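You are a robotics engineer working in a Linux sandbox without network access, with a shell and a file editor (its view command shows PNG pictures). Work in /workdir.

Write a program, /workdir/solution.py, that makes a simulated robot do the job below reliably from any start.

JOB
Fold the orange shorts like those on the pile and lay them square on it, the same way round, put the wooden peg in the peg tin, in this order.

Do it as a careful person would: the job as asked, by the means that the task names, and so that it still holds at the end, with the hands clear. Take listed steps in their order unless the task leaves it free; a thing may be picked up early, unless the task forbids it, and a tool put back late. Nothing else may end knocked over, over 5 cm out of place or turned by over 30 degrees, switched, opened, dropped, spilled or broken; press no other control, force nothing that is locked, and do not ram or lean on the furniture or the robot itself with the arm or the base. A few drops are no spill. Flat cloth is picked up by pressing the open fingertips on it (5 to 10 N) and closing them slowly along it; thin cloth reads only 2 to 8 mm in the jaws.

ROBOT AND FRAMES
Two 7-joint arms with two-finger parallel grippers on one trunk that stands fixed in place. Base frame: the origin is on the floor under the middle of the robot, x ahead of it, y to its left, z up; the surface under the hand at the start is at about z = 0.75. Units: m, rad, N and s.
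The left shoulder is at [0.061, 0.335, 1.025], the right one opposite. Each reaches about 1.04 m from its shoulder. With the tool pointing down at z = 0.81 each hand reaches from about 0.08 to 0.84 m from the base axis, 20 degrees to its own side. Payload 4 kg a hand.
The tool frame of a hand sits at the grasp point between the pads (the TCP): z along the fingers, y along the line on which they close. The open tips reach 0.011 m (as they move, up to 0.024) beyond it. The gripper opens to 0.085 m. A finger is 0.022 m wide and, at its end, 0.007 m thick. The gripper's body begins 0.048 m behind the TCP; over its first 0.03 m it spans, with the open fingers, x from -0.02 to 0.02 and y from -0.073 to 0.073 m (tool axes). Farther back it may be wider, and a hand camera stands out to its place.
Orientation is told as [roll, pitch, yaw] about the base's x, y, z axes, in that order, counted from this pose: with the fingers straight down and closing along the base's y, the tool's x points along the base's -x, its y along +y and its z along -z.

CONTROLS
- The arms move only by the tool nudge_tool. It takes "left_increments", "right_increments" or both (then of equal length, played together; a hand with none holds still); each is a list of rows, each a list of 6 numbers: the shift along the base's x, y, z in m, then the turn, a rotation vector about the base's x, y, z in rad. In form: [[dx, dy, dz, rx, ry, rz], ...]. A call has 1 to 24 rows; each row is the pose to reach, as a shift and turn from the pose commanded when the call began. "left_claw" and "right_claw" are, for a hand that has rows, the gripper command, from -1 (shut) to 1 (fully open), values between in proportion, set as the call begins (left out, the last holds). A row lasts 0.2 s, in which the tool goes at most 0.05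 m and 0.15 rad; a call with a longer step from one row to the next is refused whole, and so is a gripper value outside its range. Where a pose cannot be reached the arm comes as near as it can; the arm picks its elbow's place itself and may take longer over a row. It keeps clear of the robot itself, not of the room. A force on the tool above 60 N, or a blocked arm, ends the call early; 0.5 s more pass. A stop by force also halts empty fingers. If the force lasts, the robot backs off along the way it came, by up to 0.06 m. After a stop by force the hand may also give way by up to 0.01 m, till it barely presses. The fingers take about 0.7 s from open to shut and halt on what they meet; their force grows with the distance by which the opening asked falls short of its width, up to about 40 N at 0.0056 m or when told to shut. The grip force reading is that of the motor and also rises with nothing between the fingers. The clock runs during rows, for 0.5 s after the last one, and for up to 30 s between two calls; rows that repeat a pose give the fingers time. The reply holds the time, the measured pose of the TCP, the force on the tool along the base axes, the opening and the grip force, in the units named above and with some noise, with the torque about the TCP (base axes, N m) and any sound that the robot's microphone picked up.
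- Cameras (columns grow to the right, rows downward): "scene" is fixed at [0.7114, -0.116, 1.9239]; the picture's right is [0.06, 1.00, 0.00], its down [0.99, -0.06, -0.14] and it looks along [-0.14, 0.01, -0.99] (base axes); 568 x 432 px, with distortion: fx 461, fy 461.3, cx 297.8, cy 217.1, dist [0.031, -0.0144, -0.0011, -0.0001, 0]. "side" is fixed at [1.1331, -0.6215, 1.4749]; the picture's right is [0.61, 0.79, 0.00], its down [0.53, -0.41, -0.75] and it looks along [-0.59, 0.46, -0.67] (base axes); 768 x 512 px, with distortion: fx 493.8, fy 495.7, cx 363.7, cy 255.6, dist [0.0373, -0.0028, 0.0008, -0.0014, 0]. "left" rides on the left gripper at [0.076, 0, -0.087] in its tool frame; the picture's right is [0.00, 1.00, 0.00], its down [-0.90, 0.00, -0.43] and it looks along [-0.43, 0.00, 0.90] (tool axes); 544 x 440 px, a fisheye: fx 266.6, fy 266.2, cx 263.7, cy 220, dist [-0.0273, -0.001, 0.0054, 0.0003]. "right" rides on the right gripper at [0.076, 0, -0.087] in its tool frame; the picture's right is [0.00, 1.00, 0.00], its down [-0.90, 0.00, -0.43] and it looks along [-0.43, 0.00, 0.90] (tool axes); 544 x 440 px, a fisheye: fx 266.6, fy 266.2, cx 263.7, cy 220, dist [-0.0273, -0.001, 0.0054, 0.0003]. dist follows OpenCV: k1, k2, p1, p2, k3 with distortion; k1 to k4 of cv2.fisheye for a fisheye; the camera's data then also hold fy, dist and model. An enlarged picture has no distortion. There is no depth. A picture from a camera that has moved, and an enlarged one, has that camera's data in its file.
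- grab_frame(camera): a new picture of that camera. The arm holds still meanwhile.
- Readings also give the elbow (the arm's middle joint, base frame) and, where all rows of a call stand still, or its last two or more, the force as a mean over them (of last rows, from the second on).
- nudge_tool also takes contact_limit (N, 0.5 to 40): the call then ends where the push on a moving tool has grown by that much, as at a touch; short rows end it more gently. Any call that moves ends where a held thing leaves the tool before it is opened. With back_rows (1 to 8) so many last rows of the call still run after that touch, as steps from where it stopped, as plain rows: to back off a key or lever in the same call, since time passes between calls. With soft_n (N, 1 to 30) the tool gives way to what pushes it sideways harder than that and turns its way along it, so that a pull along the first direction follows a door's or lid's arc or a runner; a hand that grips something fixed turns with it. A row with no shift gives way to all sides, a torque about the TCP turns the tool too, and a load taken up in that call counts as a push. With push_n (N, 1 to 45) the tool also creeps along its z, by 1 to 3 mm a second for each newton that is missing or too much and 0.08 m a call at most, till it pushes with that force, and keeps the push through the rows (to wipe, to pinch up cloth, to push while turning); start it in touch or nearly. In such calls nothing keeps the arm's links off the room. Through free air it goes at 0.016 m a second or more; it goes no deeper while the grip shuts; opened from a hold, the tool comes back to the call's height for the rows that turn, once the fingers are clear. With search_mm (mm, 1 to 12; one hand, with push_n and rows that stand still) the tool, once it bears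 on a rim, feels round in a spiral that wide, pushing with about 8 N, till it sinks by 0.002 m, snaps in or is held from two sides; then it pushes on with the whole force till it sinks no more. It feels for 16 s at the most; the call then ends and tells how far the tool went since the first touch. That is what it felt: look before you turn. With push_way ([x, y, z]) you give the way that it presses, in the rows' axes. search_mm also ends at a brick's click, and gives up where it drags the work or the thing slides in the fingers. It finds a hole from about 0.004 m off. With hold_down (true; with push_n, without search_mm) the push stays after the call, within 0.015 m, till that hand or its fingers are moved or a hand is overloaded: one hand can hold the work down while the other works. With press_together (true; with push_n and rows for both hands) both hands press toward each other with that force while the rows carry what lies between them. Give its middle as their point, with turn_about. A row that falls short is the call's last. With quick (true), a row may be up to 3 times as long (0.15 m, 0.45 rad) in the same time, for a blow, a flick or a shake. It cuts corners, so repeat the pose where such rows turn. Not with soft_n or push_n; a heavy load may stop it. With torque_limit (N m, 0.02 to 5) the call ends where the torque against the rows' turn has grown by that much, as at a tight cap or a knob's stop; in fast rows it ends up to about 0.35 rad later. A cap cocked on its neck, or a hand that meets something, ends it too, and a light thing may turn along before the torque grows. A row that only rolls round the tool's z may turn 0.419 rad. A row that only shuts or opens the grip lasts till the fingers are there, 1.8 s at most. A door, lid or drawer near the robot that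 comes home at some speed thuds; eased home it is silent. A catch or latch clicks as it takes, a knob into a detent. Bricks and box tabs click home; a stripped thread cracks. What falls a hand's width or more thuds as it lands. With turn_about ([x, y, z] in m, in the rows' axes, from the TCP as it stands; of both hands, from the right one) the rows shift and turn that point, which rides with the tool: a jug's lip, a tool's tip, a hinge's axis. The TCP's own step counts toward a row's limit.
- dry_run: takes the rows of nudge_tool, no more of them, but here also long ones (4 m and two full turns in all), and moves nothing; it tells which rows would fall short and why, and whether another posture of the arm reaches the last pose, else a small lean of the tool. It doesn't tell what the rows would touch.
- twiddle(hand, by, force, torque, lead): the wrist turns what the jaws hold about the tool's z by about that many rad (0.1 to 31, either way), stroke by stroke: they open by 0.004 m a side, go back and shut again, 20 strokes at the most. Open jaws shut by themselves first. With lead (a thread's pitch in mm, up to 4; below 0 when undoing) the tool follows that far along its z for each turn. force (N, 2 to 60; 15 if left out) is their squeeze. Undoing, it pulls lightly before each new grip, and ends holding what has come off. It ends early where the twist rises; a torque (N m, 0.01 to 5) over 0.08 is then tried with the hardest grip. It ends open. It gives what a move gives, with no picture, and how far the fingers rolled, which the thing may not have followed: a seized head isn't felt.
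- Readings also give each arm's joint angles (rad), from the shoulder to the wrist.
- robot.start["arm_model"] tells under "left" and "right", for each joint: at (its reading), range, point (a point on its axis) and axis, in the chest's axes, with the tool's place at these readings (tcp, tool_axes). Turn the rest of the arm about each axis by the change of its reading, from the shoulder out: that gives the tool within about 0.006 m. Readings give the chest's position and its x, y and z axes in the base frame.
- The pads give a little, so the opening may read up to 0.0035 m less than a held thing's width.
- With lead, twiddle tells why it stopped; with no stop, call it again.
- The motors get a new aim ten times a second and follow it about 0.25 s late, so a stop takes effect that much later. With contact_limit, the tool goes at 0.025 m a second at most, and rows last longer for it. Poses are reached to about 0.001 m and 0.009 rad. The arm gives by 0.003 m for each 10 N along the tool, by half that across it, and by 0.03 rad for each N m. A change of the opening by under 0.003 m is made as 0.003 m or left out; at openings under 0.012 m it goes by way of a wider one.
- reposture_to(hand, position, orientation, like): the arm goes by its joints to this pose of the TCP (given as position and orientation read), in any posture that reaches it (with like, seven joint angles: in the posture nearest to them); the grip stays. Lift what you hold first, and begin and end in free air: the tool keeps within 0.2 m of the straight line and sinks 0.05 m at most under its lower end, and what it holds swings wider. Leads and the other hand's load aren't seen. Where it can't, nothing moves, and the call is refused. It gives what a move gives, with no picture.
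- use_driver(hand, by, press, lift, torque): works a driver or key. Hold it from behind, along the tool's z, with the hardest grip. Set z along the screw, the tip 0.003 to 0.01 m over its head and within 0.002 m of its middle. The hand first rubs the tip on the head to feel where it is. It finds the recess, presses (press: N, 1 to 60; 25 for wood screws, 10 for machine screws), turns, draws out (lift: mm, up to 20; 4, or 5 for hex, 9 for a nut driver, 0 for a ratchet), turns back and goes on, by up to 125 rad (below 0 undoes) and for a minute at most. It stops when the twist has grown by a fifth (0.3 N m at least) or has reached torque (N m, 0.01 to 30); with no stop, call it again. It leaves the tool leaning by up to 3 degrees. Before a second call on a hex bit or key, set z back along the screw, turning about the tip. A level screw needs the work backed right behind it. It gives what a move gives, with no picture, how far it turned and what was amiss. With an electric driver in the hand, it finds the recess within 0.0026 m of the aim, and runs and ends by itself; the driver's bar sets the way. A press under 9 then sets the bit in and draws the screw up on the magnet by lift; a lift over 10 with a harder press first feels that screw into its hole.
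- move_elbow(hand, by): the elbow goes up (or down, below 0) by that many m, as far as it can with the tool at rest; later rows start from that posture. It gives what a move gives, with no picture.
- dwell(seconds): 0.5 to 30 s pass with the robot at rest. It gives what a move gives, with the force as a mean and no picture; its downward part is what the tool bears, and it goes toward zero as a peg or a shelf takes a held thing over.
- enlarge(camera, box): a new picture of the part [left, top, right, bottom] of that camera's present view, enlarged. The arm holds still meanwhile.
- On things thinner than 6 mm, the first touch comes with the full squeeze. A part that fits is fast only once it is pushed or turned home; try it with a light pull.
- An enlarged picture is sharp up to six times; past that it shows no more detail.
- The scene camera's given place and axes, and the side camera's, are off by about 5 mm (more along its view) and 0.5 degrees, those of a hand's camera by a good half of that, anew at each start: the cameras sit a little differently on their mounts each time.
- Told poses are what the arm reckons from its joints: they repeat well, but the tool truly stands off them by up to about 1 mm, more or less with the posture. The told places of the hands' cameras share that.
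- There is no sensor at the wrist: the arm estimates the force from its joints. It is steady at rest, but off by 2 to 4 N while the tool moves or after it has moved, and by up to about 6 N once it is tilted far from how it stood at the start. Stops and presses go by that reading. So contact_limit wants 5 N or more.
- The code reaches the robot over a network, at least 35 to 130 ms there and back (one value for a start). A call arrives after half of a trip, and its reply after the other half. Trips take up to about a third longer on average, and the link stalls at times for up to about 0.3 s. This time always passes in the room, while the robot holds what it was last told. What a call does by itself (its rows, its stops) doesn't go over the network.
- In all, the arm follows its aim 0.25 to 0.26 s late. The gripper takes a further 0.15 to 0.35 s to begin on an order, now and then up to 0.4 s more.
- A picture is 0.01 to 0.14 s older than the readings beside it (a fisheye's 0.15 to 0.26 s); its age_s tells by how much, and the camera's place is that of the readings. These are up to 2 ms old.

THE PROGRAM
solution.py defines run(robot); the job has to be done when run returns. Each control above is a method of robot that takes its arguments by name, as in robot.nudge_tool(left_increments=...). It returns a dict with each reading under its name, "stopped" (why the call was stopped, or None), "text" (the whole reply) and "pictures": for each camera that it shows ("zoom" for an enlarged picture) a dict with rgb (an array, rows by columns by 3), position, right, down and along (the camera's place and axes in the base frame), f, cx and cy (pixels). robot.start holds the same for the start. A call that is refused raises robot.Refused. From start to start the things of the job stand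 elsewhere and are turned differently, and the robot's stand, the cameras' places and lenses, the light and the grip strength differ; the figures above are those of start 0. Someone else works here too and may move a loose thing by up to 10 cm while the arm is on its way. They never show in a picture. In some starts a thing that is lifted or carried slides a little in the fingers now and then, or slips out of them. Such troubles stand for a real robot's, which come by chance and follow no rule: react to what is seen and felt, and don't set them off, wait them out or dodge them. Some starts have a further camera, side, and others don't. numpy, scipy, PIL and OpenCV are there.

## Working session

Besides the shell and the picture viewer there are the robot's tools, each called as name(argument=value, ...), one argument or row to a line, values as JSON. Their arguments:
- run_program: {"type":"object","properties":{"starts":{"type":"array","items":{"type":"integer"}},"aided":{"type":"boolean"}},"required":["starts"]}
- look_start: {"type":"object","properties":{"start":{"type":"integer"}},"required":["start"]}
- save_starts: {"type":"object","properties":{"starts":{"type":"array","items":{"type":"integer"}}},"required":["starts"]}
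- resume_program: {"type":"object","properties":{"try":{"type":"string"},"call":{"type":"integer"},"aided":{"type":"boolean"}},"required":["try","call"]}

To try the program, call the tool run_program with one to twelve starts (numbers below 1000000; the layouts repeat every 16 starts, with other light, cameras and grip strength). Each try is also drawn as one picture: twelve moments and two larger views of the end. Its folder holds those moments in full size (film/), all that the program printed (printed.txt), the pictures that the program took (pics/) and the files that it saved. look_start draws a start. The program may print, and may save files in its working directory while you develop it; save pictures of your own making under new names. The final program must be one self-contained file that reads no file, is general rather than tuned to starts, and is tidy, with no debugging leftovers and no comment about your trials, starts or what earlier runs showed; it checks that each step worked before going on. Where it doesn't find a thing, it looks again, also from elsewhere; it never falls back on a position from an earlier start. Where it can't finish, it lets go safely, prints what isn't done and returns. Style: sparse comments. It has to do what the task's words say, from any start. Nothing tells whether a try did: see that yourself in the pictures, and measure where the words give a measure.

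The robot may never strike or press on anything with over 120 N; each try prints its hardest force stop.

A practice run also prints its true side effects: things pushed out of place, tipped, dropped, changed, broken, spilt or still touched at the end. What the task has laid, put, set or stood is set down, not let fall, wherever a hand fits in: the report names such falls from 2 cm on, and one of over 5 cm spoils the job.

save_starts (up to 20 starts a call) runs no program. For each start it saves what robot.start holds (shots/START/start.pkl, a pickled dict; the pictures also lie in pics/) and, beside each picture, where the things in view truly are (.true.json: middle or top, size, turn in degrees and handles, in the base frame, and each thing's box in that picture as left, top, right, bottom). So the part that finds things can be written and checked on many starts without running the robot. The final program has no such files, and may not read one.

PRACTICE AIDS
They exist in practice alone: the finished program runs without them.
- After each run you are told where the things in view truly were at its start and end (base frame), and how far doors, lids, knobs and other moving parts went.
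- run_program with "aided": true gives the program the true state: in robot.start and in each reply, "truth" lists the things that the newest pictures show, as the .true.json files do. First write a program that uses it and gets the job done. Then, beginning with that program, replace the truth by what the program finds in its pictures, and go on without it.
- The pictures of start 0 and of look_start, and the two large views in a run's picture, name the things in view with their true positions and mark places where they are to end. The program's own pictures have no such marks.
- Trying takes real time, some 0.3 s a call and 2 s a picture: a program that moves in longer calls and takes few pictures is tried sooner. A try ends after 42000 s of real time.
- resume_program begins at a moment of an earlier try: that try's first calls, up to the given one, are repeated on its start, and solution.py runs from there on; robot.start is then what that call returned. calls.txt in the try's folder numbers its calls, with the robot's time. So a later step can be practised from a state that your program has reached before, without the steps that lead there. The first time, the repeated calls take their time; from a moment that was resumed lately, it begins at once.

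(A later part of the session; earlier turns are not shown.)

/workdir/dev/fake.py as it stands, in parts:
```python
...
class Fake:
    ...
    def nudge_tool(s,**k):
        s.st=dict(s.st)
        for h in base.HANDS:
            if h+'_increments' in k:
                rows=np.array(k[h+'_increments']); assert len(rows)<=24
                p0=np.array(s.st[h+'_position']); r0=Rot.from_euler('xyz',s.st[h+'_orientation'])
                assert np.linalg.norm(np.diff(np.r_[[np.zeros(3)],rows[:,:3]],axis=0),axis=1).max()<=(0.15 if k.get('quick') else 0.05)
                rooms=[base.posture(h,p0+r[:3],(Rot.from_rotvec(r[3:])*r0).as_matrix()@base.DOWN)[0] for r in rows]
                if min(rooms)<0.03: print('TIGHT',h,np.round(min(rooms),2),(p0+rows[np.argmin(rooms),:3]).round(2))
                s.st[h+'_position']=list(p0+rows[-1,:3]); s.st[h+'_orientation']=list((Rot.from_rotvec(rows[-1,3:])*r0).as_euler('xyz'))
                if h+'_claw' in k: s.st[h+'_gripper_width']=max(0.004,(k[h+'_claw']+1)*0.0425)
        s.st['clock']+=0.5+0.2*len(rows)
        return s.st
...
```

View /tmp/s.png

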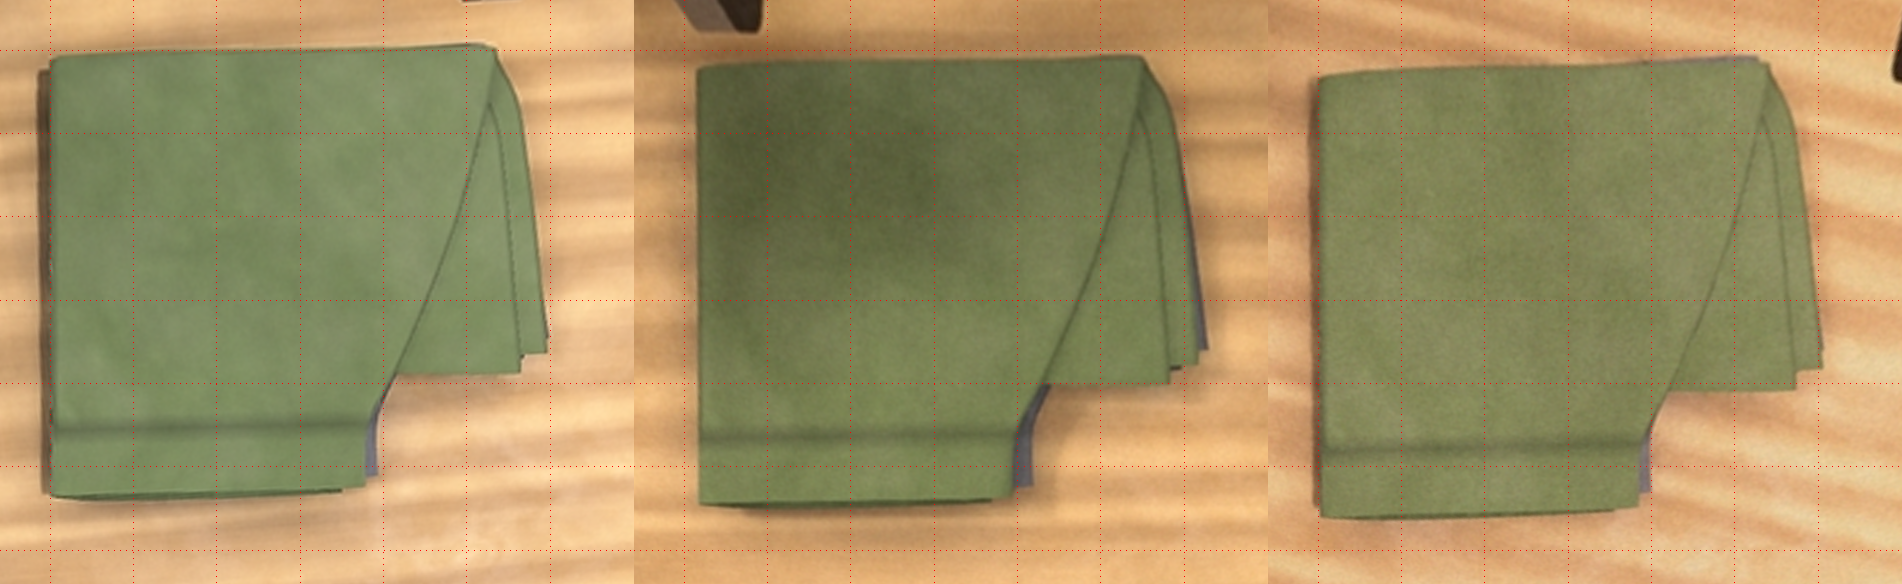

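```bash
mkdir -p /workdir/dev/parts; cd /workdir/dev/parts; cat > a_geom.py <<'E'
"""Spread the orange shorts, fold them like those on the pile, lay them on it, and put the peg in the tin."""
import time  #D
import pickle  #D
import cv2
import numpy as np
from scipy.ndimage import map_coordinates
from scipy.spatial.transform import Rotation

PI = np.pi
HANDS = ("left", "right")
SIDE = {"left": 1.0, "right": -1.0}
OTHER = {"left": "right", "right": "left"}
DOWN = np.diag([-1.0, 1.0, -1.0])
UP = np.array([0.0, 0.0, 1.0])
TABLE = 0.75
UPPER, FORE, PALM = 0.4207, 0.3144, 0.3095
LIMIT = np.array([3.054, 2.199, 3.054, 2.53, 3.054, 2.042, 3.054])
SHOULDER = {h: np.array([0.06, 0.33 * SIDE[h], 1.025]) for h in HANDS}

# The flat shorts: u runs from the waistband to the hems, v across; one half is waist, hip, hem, inseam, crotch.
HALF = np.array([[0, 0], [0, 0.187], [0.05, 0.192], [0.15, 0.243], [0.27, 0.28], [0.46, 0.315], [0.47, 0.05], [0.275, 0]])
WHOLE = np.vstack([HALF[1:], HALF[-2:0:-1] * [1, -1]])
WAIST, HEM, INSEAM = HALF[1], HALF[5], HALF[6]
CROSS_FOLD = 0.272
# Folded shorts: origin where the two folds meet, first axis along the lengthwise fold to the waistband.
FOLDED = np.array([[0.003, 0], [0.268, 0], [0.263, -0.188], [0.225, -0.191], [0.195, -0.21], [0.193, -0.283],
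                   [0.181, -0.298], [0.03, -0.282], [-0.003, -0.265]])
PILE_TOP = TABLE + 0.032

RES = 0.0025
ORIGIN = np.array([0.18, -0.9])
GRID = ORIGIN + RES * np.stack(np.meshgrid(np.arange(372), np.arange(720), indexing="ij"), -1)


class Trouble(Exception):
    """A step did not go as planned."""


def log(*a):  #D
    with open("log.txt", "a") as f:  #D
        print(*a, file=f)  #D
#D
#D
def rotv(v):
    return Rotation.from_rotvec(v).as_matrix()


def turn_between(a, b):
    return Rotation.from_matrix(b @ a.T).as_rotvec()


def norm(v):
    return float(np.linalg.norm(v))


def unit(v):
    return np.asarray(v, float) / max(norm(v), 1e-9)


def wrap(a):
    return (a + PI) % (2 * PI) - PI


def heading(v):
    return float(np.arctan2(v[1], v[0]))


def way(a):
    return np.array([np.cos(a), np.sin(a)])


def at(p, z):
    return np.array([p[0], p[1], z])


def place(pose, pts):
    """Points given in the frame pose = (x, y, angle), in the base frame."""
    c, s = way(pose[2])
    return np.asarray(pts, float) @ np.array([[c, s], [-s, c]]) + pose[:2]


def along(line, step=0.015, closed=False):
    line = np.vstack([line, line[:1]]) if closed else np.asarray(line)
    s = np.r_[0, np.cumsum(np.linalg.norm(np.diff(line, axis=0), axis=1))]
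    t = np.linspace(0, s[-1], int(s[-1] / step) + 2)
    return np.stack([np.interp(t, s, c) for c in line.T], 1)


def tool(yaw, lean=(0, 0)):
    """Fingers down, turned by yaw, then leant so that they point along lean (rad)."""
    return rotv([lean[1], -lean[0], 0]) @ rotv([0, 0, yaw]) @ DOWN


def natural_yaw(hand, p):
    return PI + heading(np.asarray(p)[:2] - SHOULDER[hand][:2])


def tip_length(gap):
    return float(np.sqrt(0.0572 ** 2 - (gap / 2 - 0.006) ** 2) - 0.0329)


def zyz(m):
    return (np.arctan2(m[:, 1, 2], m[:, 0, 2]), np.arccos(np.clip(m[:, 2, 2], -1, 1)),
            np.arctan2(m[:, 2, 1], -m[:, 2, 0]))


def posture(hand, p, r):
    """Room left to the joint limits, joint angles and elbow of an arm whose tool is at (p, r)."""
    s = SIDE[hand]
    w = p - PALM * r[:, 2] - SHOULDER[hand]
    slack = (UPPER + FORE - 0.008 - norm(w)) * 8
    d = np.clip(norm(w), 0.12, UPPER + FORE - 0.002)
    u = unit(w)
    q4 = np.arccos((d * d - UPPER ** 2 - FORE ** 2) / (2 * UPPER * FORE))
    a = np.arccos((d * d + UPPER ** 2 - FORE ** 2) / (2 * UPPER * d))
    up = unit(np.array([-0.3, 0, 1]) - u * (u @ [-0.3, 0, 1]))
    psi = np.linspace(-1.2, 1.2, 25)
    e = np.cos(psi)[:, None] * up + np.sin(psi)[:, None] * np.cross(u, up)
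    z = np.cos(a) * u + np.sin(a) * e
    y = np.cross(e, u)
    upper = np.stack([np.cross(y, z), y, z], 2)
    a1, q2, a3 = zyz(upper)
    a5, q6, a7 = zyz((upper @ rotv([0, q4, 0])).transpose(0, 2, 1) @ r @ np.diag([-1.0, -1, 1]))
    q = np.stack([-s * a1, q2, s * a3, q4 + 0 * q2, s * a5, q6, s * a7], 1)
    flip = q.copy()
    flip[:, 4], flip[:, 5], flip[:, 6] = wrap(q[:, 4] + PI), -q6, wrap(q[:, 6] + PI)
    q = np.where((np.abs(q[:, 4]) > 2.2)[:, None], flip, q)
    room = np.minimum((LIMIT - np.abs(q)).min(1), slack)
    k = np.argmax(np.minimum(room, 0.4) - 0.1 * psi ** 2)
    return room[k], q[k], SHOULDER[hand] + UPPER * z[k]


def ease(hand, p, r, room=0.1):
    """r, leant toward or away from the shoulder by as little as makes p reachable."""
    out = p[:2] - SHOULDER[hand][:2]
    leans = np.arange(0, 1.6, 0.06) if norm(out) > 0.32 or p[2] > 1.1 else -np.arange(0, 0.5, 0.04)
    out = unit(out)
    best = None
    for a in leans:
        leant = rotv([out[1] * a, -out[0] * a, 0]) @ r
        if norm(p - PALM * leant[:, 2] - SHOULDER[hand]) > UPPER + FORE and a != leans[-1]:
            continue
        m = posture(hand, p, leant)[0]
        if m >= room:
            return leant
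        if best is None or m > best[0]:
            best = m, leant
    return best[1]


def arm_gap(poses):
    """Least distance between the middle lines of the two arms."""
    a, b = (along([SHOULDER[h], posture(h, p, r)[2], p - PALM * r[:, 2], p], 0.03) for h, (p, r) in poses.items())
    return np.linalg.norm(a[:, None] - b, axis=2).min()
E
cat > b_see.py <<'E'


class Picture:
    def __init__(self, pic):
        self.rgb = np.asarray(pic["rgb"])
        self.p = np.array(pic["position"], float)
        self.r = np.array([pic["right"], pic["down"], pic["along"]], float)
        self.f = np.array([pic["f"], pic.get("fy", pic["f"])], float)
        self.c = np.array([pic["cx"], pic["cy"]], float)

    def flat(self, xy=GRID, z=TABLE):
        """The picture laid on the plane z, and where it shows that plane rather than the fingers."""
        v = ((np.dstack([xy, np.full(xy.shape[:2], z)]) - self.p) @ self.r.T).astype(np.float32)
        tan = v[..., :2] / np.maximum(v[..., 2:], 1e-3)
        uv = (tan * self.f + self.c).astype(np.float32)
        step = np.linalg.norm(xy[0, 1] - xy[0, 0]) * self.f[0] / (self.p[2] - z)
        rgb = cv2.GaussianBlur(self.rgb, (0, 0), 0.35 * step) if step > 1.5 else self.rgb
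        rgb = cv2.remap(rgb, uv[..., 0], uv[..., 1], cv2.INTER_LINEAR)
        inside = ((uv > 1) & (uv < np.array(self.rgb.shape[1::-1]) - 2)).all(-1)
        rg, gb, light = chroma(rgb)
        fingers = inside & (tan[..., 1] > 0.05) & (np.abs(rg) + np.abs(gb) < 0.3) & (light < 5.2)
        return rgb, inside & ~grow(shrink(fingers, 1), 5)


def grow(mask, n):
    return cv2.dilate(mask.astype(np.uint8), cv2.getStructuringElement(cv2.MORPH_ELLIPSE, (2 * n + 1,) * 2)) > 0


def shrink(mask, n):
    return ~grow(~mask, n)


def blobs(mask):
    n, labels, stats, _ = cv2.connectedComponentsWithStats(mask.astype(np.uint8))
    return [labels == k + 1 for k in np.argsort(-stats[1:, 4])[:12]]


def solid(mask):
    """The largest blob, with its small holes filled."""
    if not mask.any():
        return mask
    mask = blobs(mask)[0]
    for hole in blobs(~mask)[1:]:
        if hole.sum() * RES ** 2 < 0.001:
            mask |= hole
    return mask


def chroma(rgb):
    c = np.log(cv2.GaussianBlur(rgb.astype(np.float32), (0, 0), 0.6) + 4)
    return c[..., 0] - c[..., 1], c[..., 1] - c[..., 2], c[..., 1]


def tint(rgb):
    """Colour against that of the table's wood: log red/green and log green/blue."""
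    rg, gb, light = chroma(rgb)
    wood = (light > 4.4) & (gb > 0.15) & (gb < 0.6) & (rg > 0.02) & (rg < 0.33) & (rgb[..., 0] < 253)
    if wood.sum() < 200:
        return rg - 0.2, gb - 0.38
    return rg - np.median(rg[wood]), gb - np.median(gb[wood])


def is_orange(rgb):
    rg, gb = tint(rgb)
    return (rg - 0.6 * gb > 0.11) & (rg > 0.09) & (gb > -0.14) & (rgb[..., 0] > 35)


def is_green(rgb):
    rg, gb = tint(rgb)
    return (rg < -0.17) & (gb > -0.2) & (rgb[..., 1] > 30)


def is_blue(rgb):
    rg, gb = tint(rgb)
    return (rg + gb < -0.85) & (rgb[..., 2] > 40)


def agreed(views, test):
    """Where the colour test holds in every view that shows the place."""
    yes, no = np.zeros((2,) + GRID.shape[:2], bool)
    for rgb, valid in views:
        mask = test(rgb)
        yes |= mask & valid
        no |= ~mask & valid
    return grow(shrink(yes & ~no, 1), 1)


def cell(pts):
    return (np.asarray(pts) - ORIGIN) / RES


def paint(outline):
    mask = np.zeros(GRID.shape[:2], np.uint8)
    return cv2.fillPoly(mask, [np.round(cell(outline)[:, ::-1] * 16).astype(np.int32)], 1, shift=4) > 0


def distance(mask):
    """Signed distance to the mask's edge in m, below 0 inside it."""
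    inner, outer = (cv2.distanceTransform(m.astype(np.uint8), cv2.DIST_L2, 5) for m in (mask, ~mask))
    return RES * np.where(mask, 0.5 - inner, outer - 0.5)


def sample(field, pts):
    return map_coordinates(field, np.moveaxis(cell(pts), -1, 0), order=1, mode="nearest")


def placed(poses, pts):
    c, s = np.cos(poses[:, 2:]), np.sin(poses[:, 2:])
    return np.stack([poses[:, :1] + c * pts[:, 0] - s * pts[:, 1], poses[:, 1:2] + s * pts[:, 0] + c * pts[:, 1]], -1)


def fit(dist, edge, poses, inner=None, scale=0.01):
    """The pose that best lays the edge points on a blob's edge (and the inner ones inside it), and its misfit, 0 to 1."""
    poses = np.array(poses, float)
    pts = edge if inner is None else np.vstack([edge, inner])
    free = np.arange(len(pts)) >= len(edge)
    slopes = np.gradient(cv2.GaussianBlur(dist, (0, 0), 1.5), RES)
    for s in np.geomspace(4 * scale, scale, 14):
        p = placed(poses, pts)
        r = sample(dist, p)
        gx, gy = (sample(g, p) for g in slopes)
        arm = p - poses[:, None, :2]
        jac = np.stack([gx, gy, gy * arm[..., 0] - gx * arm[..., 1]], -1)
        w = np.where(free & (r < 0), 0, 1 / (1 + (r / s) ** 2) ** 2)
        normal = np.einsum("npi,np,npj->nij", jac, w, jac) + np.diag([0.05, 0.05, 0.005])
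        poses -= np.linalg.solve(normal, np.einsum("npi,np->ni", jac, w * r)[..., None])[..., 0]
    r = sample(dist, placed(poses, pts))
    r = np.where(free, np.maximum(r, 0), r)
    misfit = (r * r / (r * r + scale * scale)).sum(1) / len(edge)
    k = np.argmin(misfit)
    return np.r_[poses[k, :2], wrap(poses[k, 2])], float(misfit[k])


def fit_shape(mask, shape, angles=np.arange(0, 2 * PI, PI / 12)):
    edge = along(shape, closed=True)
    middle = GRID[mask].mean(0)
    poses = [np.r_[middle - place(np.array([0, 0, a]), edge.mean(0)), a] for a in angles]
    return fit(distance(mask), edge, poses)


class Tip:
    """A corner of the cloth's outline; cover is the share of a disc around it that the cloth fills."""

    def __init__(self, p, inward, cover):
        self.p, self.inward, self.cover = p, inward, cover
        self.kind = None


def tips(mask, radius=0.04):
    n = int(radius / RES)
    i, j = np.mgrid[-n:n + 1, -n:n + 1]
    disc = (i * i + j * j <= n * n).astype(np.float32)
    disc /= disc.sum()
    rim = max(cv2.findContours(mask.astype(np.uint8), cv2.RETR_EXTERNAL, cv2.CHAIN_APPROX_NONE)[0], key=len)[:, 0]
    rim = rim[:, 1], rim[:, 0]
    cover, di, dj = (cv2.filter2D(mask.astype(np.float32), -1, disc * np.float32(w))[rim] for w in (1, i, j))
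    found = []
    for k in np.argsort(cover):
        if cover[k] > 0.47:
            break
        if all(norm(GRID[rim][k] - t.p) > radius for t in found):
            found.append(Tip(GRID[rim][k], unit([di[k], dj[k]]), float(cover[k])))
    return found


def box_of(pts):
    """Middle, length, width and direction of the tightest rectangle around the points."""
    middle, (a, b), angle = cv2.minAreaRect(np.float32(pts * 1000))
    return np.array(middle) / 1000, max(a, b) / 1000, min(a, b) / 1000, np.radians(angle) + (PI / 2 if a < b else 0)


def patch(middle, half, res):
    steps = np.arange(-half, half, res)
    return middle[:2] + np.stack(np.meshgrid(steps, steps, indexing="ij"), -1)


def peg_shapes(picture, middle, half):
    """Peg-sized spots of sharp detail on the soft grain of the wood: (score, middle, direction), best first."""
    xy = patch(middle, half, 0.001)
    rgb, valid = picture.flat(xy, TABLE + 0.007)
    rg, gb = tint(rgb)
    valid &= ~grow(shrink((np.abs(rg) > 0.2) | (gb < -0.3), 3), 14)
    light = np.log(rgb[..., 1].astype(np.float32) + 10)
    sharp = np.abs(cv2.GaussianBlur(light, (0, 0), 0.8) - cv2.GaussianBlur(light, (0, 0), 2.0))
    sharp = cv2.GaussianBlur(sharp, (0, 0), 2.0) * shrink(valid, 6)
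    if not sharp.any():
        return []
    floor = np.median(sharp[sharp > 0])
    found = []
    for blob in blobs(shrink(grow(sharp > 3 * floor, 3), 3)):
        core = blob & (sharp > 0.4 * np.percentile(sharp[blob], 95))
        centre, length, width, angle = box_of(xy[core])
        if 0.055 < length < 0.1 and 0.008 < width < 0.04:
            found.append((float(sharp[core].mean() / floor), centre, angle))
    return sorted(found, key=lambda f: -f[0])
E
cd /workdir; cat > dev/t9.py <<'E'
import sys; sys.path.insert(0,'/workdir/dev')
exec(open('/workdir/dev/parts/a_geom.py').read()+open('/workdir/dev/parts/b_see.py').read())
from fake import loadpic
ims=[];L={}
for s in [1,5,6,7,8,9,10,11]:
    o=pickle.load(open(f'/workdir/runs/008_start{s}/out.pkl','rb'))
    t0=time.time()
    P=[Picture(o[h]) for h in HANDS]
    views=[p.flat() for p in P]
    m=solid(agreed(views,is_orange))
    v2=[p.flat(z=PILE_TOP) for p in P]
    g=solid(agreed(v2,is_green)); pose,mis=fit_shape(g,FOLDED)
    g2=solid(agreed([Picture(o['pile']).flat(z=PILE_TOP)],is_green)); pose2,mis2=fit_shape(g2,FOLDED)
    b=agreed(v2,is_blue); bx=[box_of(GRID[k]) for k in blobs(b)[:2]]
    tr={t['name']:t for t in o['truth']}
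    import json; 
    for t in json.load(open(f'/workdir/shots/{s}/pics/000_scene.true.json'))['things']: tr.setdefault(t['name'],t)
    pg=peg_shapes(Picture(o['peg']),np.array(tr['wooden peg']['centre']),0.15)
    print(s,'%.2f'%(time.time()-t0),pose.round(3),round(mis,2),pose2.round(3),round(mis2,2),[(c.round(3),round(l,3),round(w,3),round(np.degrees(a))) for c,l,w,a in bx],tr['peg tin']['top'])
    print('   peg',[(round(a,1),c.round(3),round(np.degrees(an))) for a,c,an in pg],tr['wooden peg']['centre'],tr['wooden peg']['yaw'])
    im=views[1][0].copy(); im[~views[1][1]]//=3
    for k,c in ((m,(0,255,0)),(paint(place(pose2,FOLDED)),(255,0,255)),(b,(255,255,0))):
        cv2.drawContours(im,cv2.findContours(k.astype(np.uint8),cv2.RETR_LIST,cv2.CHAIN_APPROX_NONE)[0],-1,c,1)
    ims.append(im)
cv2.imwrite('/tmp/s.png',np.vstack([np.hstack(ims[i:i+2]) for i in range(0,8,2)])[...,::-1])
E
python3 dev/t9.py
```

```text
1 0.16 [ 0.311 -0.246  0.347] 0.03 [ 0.312 -0.248  0.341] 0.14 [(array([0.342, 0.445]), 0.094, 0.05, 108)] [0.344, 0.449, 0.754]
   peg [(37.7, array([0.5  , 0.401]), 18)] [0.506, 0.394, 0.755] 15.0
5 0.14 [ 0.3   -0.173 -0.017] 0.13 [ 0.298 -0.182 -0.016] 0.03 [(array([0.314, 0.379]), 0.035, 0.018, 45)] [0.299, 0.424, 0.754]
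   peg [(38.9, array([0.542, 0.494]), 45)] [0.541, 0.503, 0.755] -130.0
6 0.14 [ 0.363 -0.389  0.341] 0.3 [ 0.36  -0.399  0.333] 0.02 [(array([0.454, 0.224]), 0.076, 0.06, 101)] [0.45, 0.227, 0.754]
   peg [(25.6, array([0.593, 0.267]), 98)] [0.587, 0.269, 0.755] -84.0
7 0.14 [ 0.496 -0.126 -0.161] 0.04 [ 0.496 -0.131 -0.158] 0.06 [(array([0.422, 0.375]), 0.088, 0.057, 79)] [0.415, 0.381, 0.754]
   peg [] [0.578, 0.468, 0.755] 113.0
8 0.14 [ 0.387 -0.234  0.052] 0.04 [ 0.387 -0.239  0.051] 0.07 [(array([0.344, 0.231]), 0.068, 0.051, 82), (array([0.34 , 0.278]), 0.01, 0.005, 0)] [0.337, 0.234, 0.754]
   peg [(32.4, array([0.449, 0.341]), 42)] [0.449, 0.346, 0.755] -137.0
9 0.14 [ 0.346 -0.284  0.234] 0.28 [ 0.346 -0.292  0.228] 0.05 [(array([0.308, 0.339]), 0.092, 0.05, 90)] [0.301, 0.343, 0.754]
   peg [(25.5, array([0.517, 0.366]), 132)] [0.519, 0.359, 0.755] 131.0
10 0.15 [ 0.318 -0.557  1.261] 0.41 [ 0.394 -0.305 -0.293] 0.02 [(array([0.351, 0.193]), 0.063, 0.041, 59)] [0.346, 0.193, 0.754]
   peg [] [0.48, 0.279, 0.755] 61.0
11 0.15 [ 0.283 -0.364  0.069] 0.11 [ 0.284 -0.37   0.063] 0.02 [(array([0.36, 0.27]), 0.095, 0.05, 90)] [0.362, 0.274, 0.754]
   peg [(29.1, array([0.517, 0.249]), 102)] [0.521, 0.243, 0.755] -81.0
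```

View /tmp/s.png

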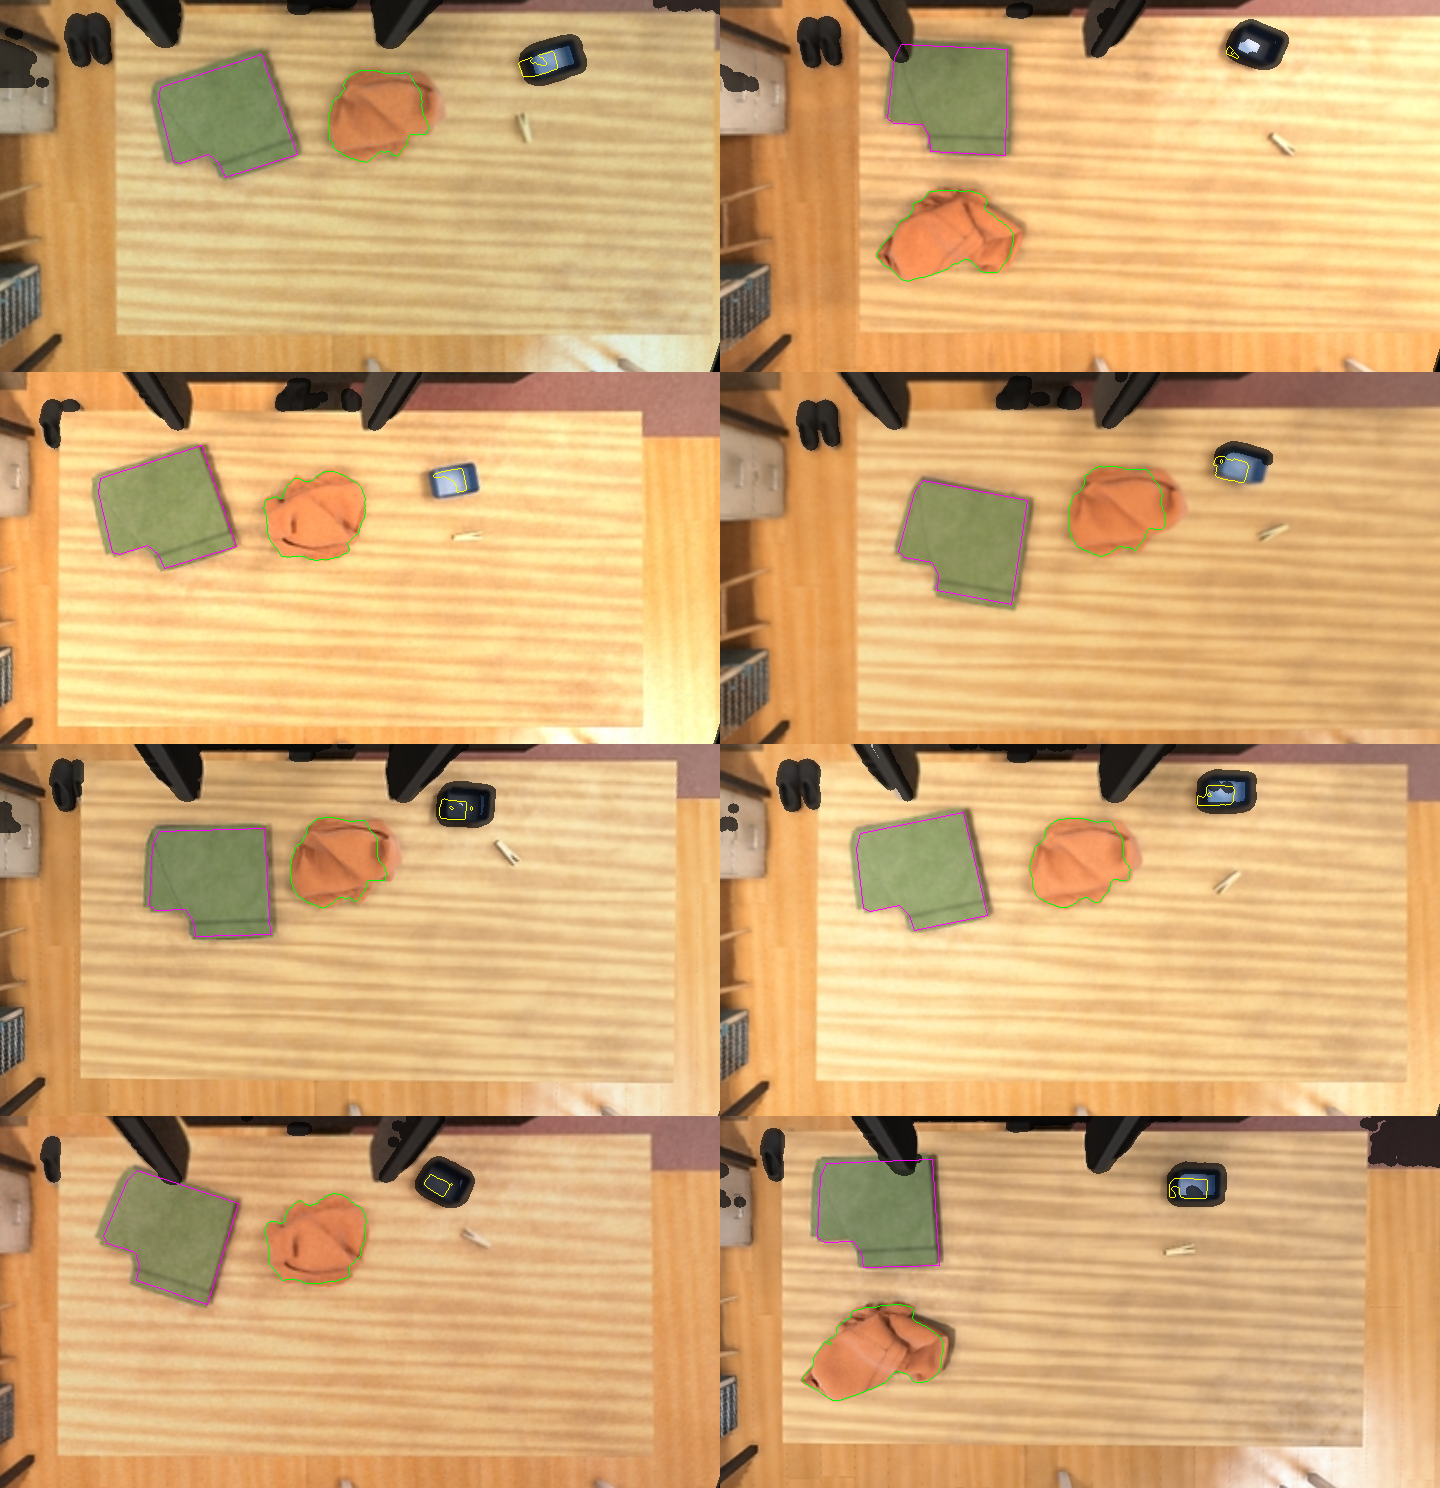

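```bash
cd /workdir; grep -i enlarge runs/007_start1/calls.txt | head -4; cat runs/007_start1/pics/008_zoom.json; echo; cat > dev/t10.py <<'E'
import sys; sys.path.insert(0,'/workdir/dev')
exec(open('/workdir/dev/parts/a_geom.py').read()+open('/workdir/dev/parts/b_see.py').read())
ims=[]
for s,c in [(7,(0.578,0.468)),(10,(0.48,0.279)),(1,(0.506,0.394)),(9,(0.519,0.359))]:
    o=pickle.load(open(f'/workdir/runs/008_start{s}/out.pkl','rb'))
    print({k:(o[k]['f'],o[k]['cx'],o[k]['cy'],np.round(o[k]['along'],3)) for k in ('left','pile','peg')})
    xy=patch(np.array(c),0.11,0.001); rgb,valid=Picture(o['peg']).flat(xy,TABLE+0.007)
    light = np.log(rgb[..., 1].astype(np.float32) + 10)
    sharp = np.abs(cv2.GaussianBlur(light, (0, 0), 0.8) - cv2.GaussianBlur(light, (0, 0), 2.0))
    sharp = cv2.GaussianBlur(sharp, (0, 0), 2.0)
    rg,gb=tint(rgb)
    f=lambda a:np.dstack([np.clip(a,0,255).astype(np.uint8)]*3)
    ims.append(np.hstack([rgb,f(sharp/np.median(sharp)*6),f(128+rg*800),f(128+gb*800)]))
cv2.imwrite('/tmp/s.png',cv2.resize(np.vstack(ims),None,fx=1.3,fy=1.3)[...,::-1])
E
python3 dev/t10.py
```

```text
6 18.3 s enlarge
7 18.4 s enlarge
20 45.5 s enlarge
21 45.6 s enlarge
{"position": [0.5174, 0.2001, 1.3544], "right": [-0.0063, -1.0, 0.0035], "down": [-0.9888, 0.0068, 0.1495], "along": [-0.1496, -0.0025, -0.9888], "f": 1100.0, "cx": -22.2, "cy": 366.6, "age_s": 0.171}
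{'left': (126.8, 271.8, 271.8, array([-0.14 ,  0.001, -0.99 ])), 'pile': (340.6, 268.4, 458.6, array([-0.334,  0.   , -0.942])), 'peg': (1030.1, 786.9, 568.6, array([-0.14 ,  0.002, -0.99 ]))}
{'left': (126.8, 271.8, 271.8, array([-0.144, -0.   , -0.99 ])), 'pile': (340.6, 268.4, 458.6, array([-0.335,  0.006, -0.942])), 'peg': (1363.9, 468.6, 394.2, array([-0.143, -0.001, -0.99 ]))}
{'left': (126.8, 271.8, 271.8, array([-0.152, -0.001, -0.988])), 'pile': (340.6, 268.4, 458.6, array([-0.336,  0.005, -0.942])), 'peg': (1207.7, 697.5, 456.4, array([-0.152, -0.001, -0.988]))}
{'left': (126.8, 271.8, 271.8, array([-0.143, -0.001, -0.99 ])), 'pile': (340.6, 268.4, 458.6, array([-0.334, -0.004, -0.943])), 'peg': (1250.8, 641.0, 475.5, array([-0.143, -0.001, -0.99 ]))}
```

View /tmp/s.png

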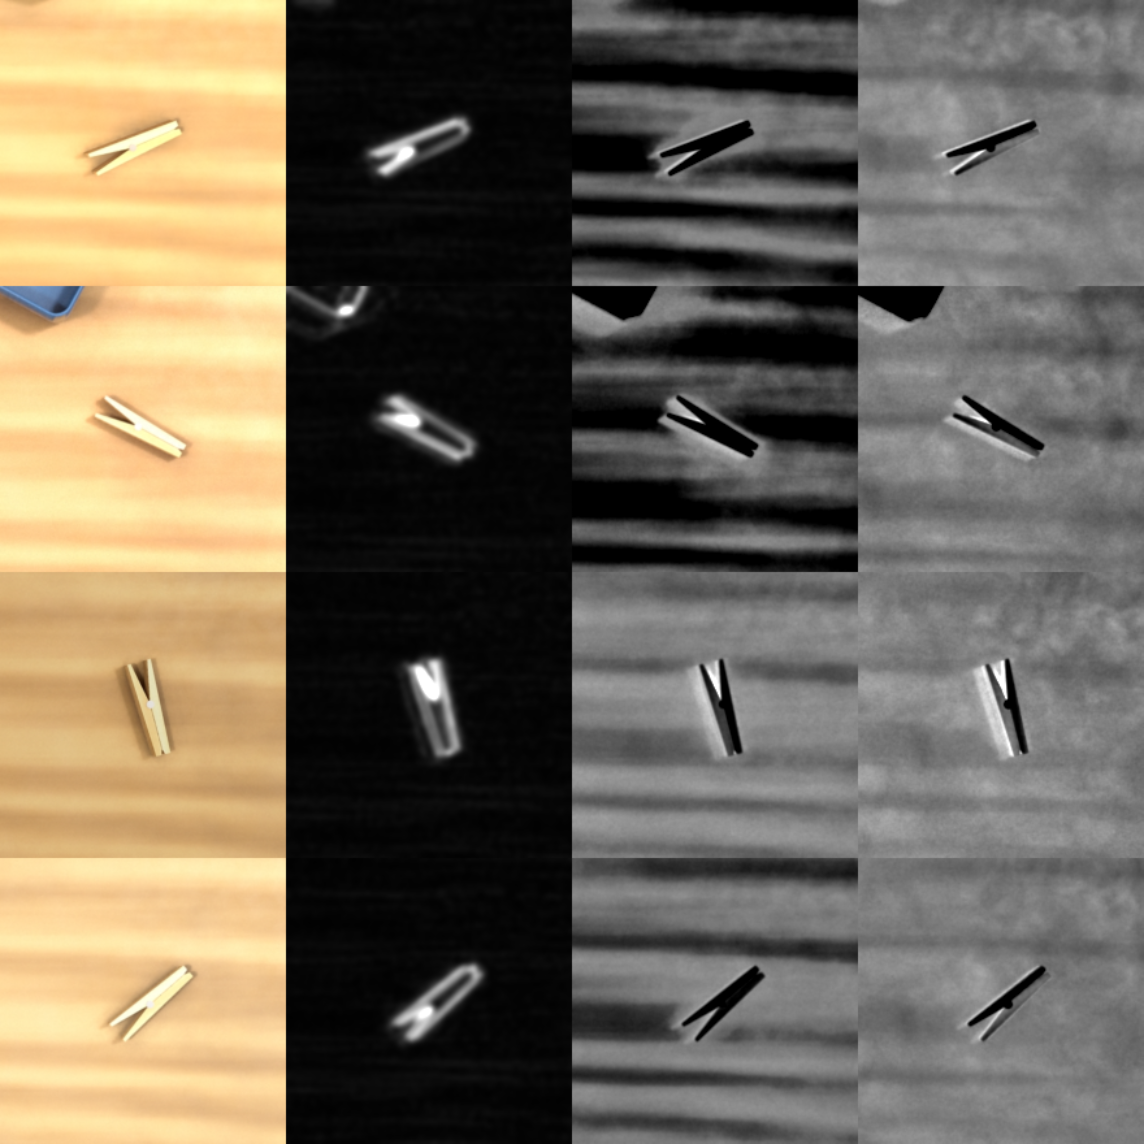

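```bash
cd /workdir; python3 - <<'E'
import pickle,numpy as np
from scipy.spatial.transform import Rotation as R
D=np.diag([-1.,1,-1])
for s in range(0,16,2):
    st=pickle.load(open(f'shots/{s}/start.pkl','rb'))
    p=st['pictures']['left']; r=R.from_euler('xyz',st['left_orientation']).as_matrix()@D
    print(s,np.asarray(p['rgb']).shape,p['f'],p['cx'],p['cy'],p.get('model'),(r.T@(np.array(p['position'])-st['left_position'])).round(3),(r.T@p['along']).round(2),np.round(st['left_position'],2),np.round(st['right_position'],2),np.round(st['left_orientation'],1))
E
cd dev/parts; python3 - <<'E'
s=open('b_see.py').read()
s=s.replace('''        rg, gb, light = chroma(rgb)
        fingers = inside & (tan[..., 1] > 0.05) & (np.abs(rg) + np.abs(gb) < 0.3) & (light < 5.2)
        return rgb, inside & ~grow(shrink(fingers, 1), 5)
''','''        across, down = np.abs(tan[..., 0]), tan[..., 1]
        fingers = (down > 0.7) | (down > 0.12) & (across > 0.27) & (across < 0.45 + 1.1 * down)
        return rgb, inside & ~fingers
''')
s=s.replace('''    rg, gb = tint(rgb)
    valid &= ~grow(shrink((np.abs(rg) > 0.2) | (gb < -0.3), 3), 14)
''','''    dark = rgb[..., 0] < 0.7 * np.median(rgb[..., 0][valid])
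    valid &= ~grow(shrink(is_orange(rgb) | is_blue(rgb) | is_green(rgb) & dark, 4), 14)
''')
open('b_see.py','w').write(s)
E
cd /workdir; python3 dev/t9.py
```

```text
0 (440, 544, 3) 266.6 263.7 220.0 fisheye [ 0.076  0.    -0.086] [-0.43 -0.    0.9 ] [0.44 0.14 1.09] [ 0.49 -0.24  1.04] [0. 0. 0.]
2 (440, 544, 3) 266.6 263.7 220.0 fisheye [ 0.075  0.    -0.085] [-0.43  0.    0.9 ] [0.43 0.17 1.09] [ 0.46 -0.28  1.1 ] [0. 0. 0.]
4 (440, 544, 3) 266.6 263.7 220.0 fisheye [ 0.076  0.001 -0.085] [-0.43  0.    0.9 ] [0.45 0.6  1.06] [0.38 0.01 1.09] [0. 0. 0.]
6 (440, 544, 3) 266.6 263.7 220.0 fisheye [ 0.076 -0.001 -0.085] [-0.43  0.    0.9 ] [0.4  0.22 1.1 ] [ 0.45 -0.08  1.03] [0. 0. 0.]
8 (440, 544, 3) 266.6 263.7 220.0 fisheye [ 0.076 -0.001 -0.086] [-0.43  0.    0.9 ] [0.45 0.3  1.11] [ 0.37 -0.05  1.11] [-0. -0.  0.]
10 (440, 544, 3) 266.6 263.7 220.0 fisheye [ 0.077  0.001 -0.086] [-0.43  0.    0.9 ] [0.4  0.23 1.12] [ 0.44 -0.14  1.07] [0. 0. 0.]
12 (440, 544, 3) 266.6 263.7 220.0 fisheye [ 0.077 -0.    -0.086] [-0.43 -0.    0.9 ] [0.52 0.16 1.03] [ 0.41 -0.22  1.09] [0. 0. 0.]
14 (440, 544, 3) 266.6 263.7 220.0 fisheye [ 0.076 -0.    -0.086] [-0.43 -0.    0.9 ] [0.44 0.14 1.05] [ 0.47 -0.28  1.02] [0. 0. 0.]
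1 0.15 [ 0.311 -0.246  0.347] 0.03 [ 0.312 -0.248  0.341] 0.14 [(array([0.34 , 0.444]), 0.115, 0.063, 108)] [0.344, 0.449, 0.754]
   peg [(37.3, array([0.5  , 0.401]), 19)] [0.506, 0.394, 0.755] 15.0
5 0.13 [ 0.3   -0.174 -0.014] 0.12 [ 0.299 -0.182 -0.021] 0.08 [(array([0.304, 0.408]), 0.1, 0.076, 68)] [0.299, 0.424, 0.754]
   peg [(38.6, array([0.542, 0.494]), 45)] [0.541, 0.503, 0.755] -130.0
6 0.13 [ 0.363 -0.389  0.341] 0.3 [ 0.36  -0.399  0.333] 0.02 [(array([0.454, 0.224]), 0.076, 0.06, 101)] [0.45, 0.227, 0.754]
   peg [(25.4, array([0.593, 0.267]), 98)] [0.587, 0.269, 0.755] -84.0
7 0.13 [ 0.496 -0.126 -0.161] 0.04 [ 0.496 -0.131 -0.158] 0.06 [(array([0.419, 0.375]), 0.087, 0.064, 76)] [0.415, 0.381, 0.754]
   peg [(29.1, array([0.578, 0.461]), 117)] [0.578, 0.468, 0.755] 113.0
8 0.13 [ 0.387 -0.234  0.052] 0.04 [ 0.387 -0.239  0.051] 0.07 [(array([0.325, 0.245]), 0.098, 0.05, 52), (array([0.345, 0.191]), 0.04, 0.007, 0)] [0.337, 0.234, 0.754]
   peg [(31.6, array([0.449, 0.341]), 42)] [0.449, 0.346, 0.755] -137.0
9 0.14 [ 0.346 -0.284  0.234] 0.28 [ 0.346 -0.292  0.228] 0.05 [(array([0.308, 0.346]), 0.086, 0.066, 87)] [0.301, 0.343, 0.754]
   peg [(25.2, array([0.519, 0.367]), 129)] [0.519, 0.359, 0.755] 131.0
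10 0.13 [ 0.384 -0.301 -0.274] 0.41 [ 0.394 -0.305 -0.293] 0.02 [(array([0.349, 0.193]), 0.081, 0.053, 59)] [0.346, 0.193, 0.754]
   peg [(27.2, array([0.48 , 0.278]), 62)] [0.48, 0.279, 0.755] 61.0
11 0.14 [ 0.284 -0.359  0.059] 0.12 [ 0.284 -0.371  0.067] 0.06 [(array([0.359, 0.276]), 0.077, 0.068, 90), (array([0.384, 0.241]), 0.011, 0.007, 45)] [0.362, 0.274, 0.754]
   peg [(28.7, array([0.517, 0.249]), 102)] [0.521, 0.243, 0.755] -81.0
```

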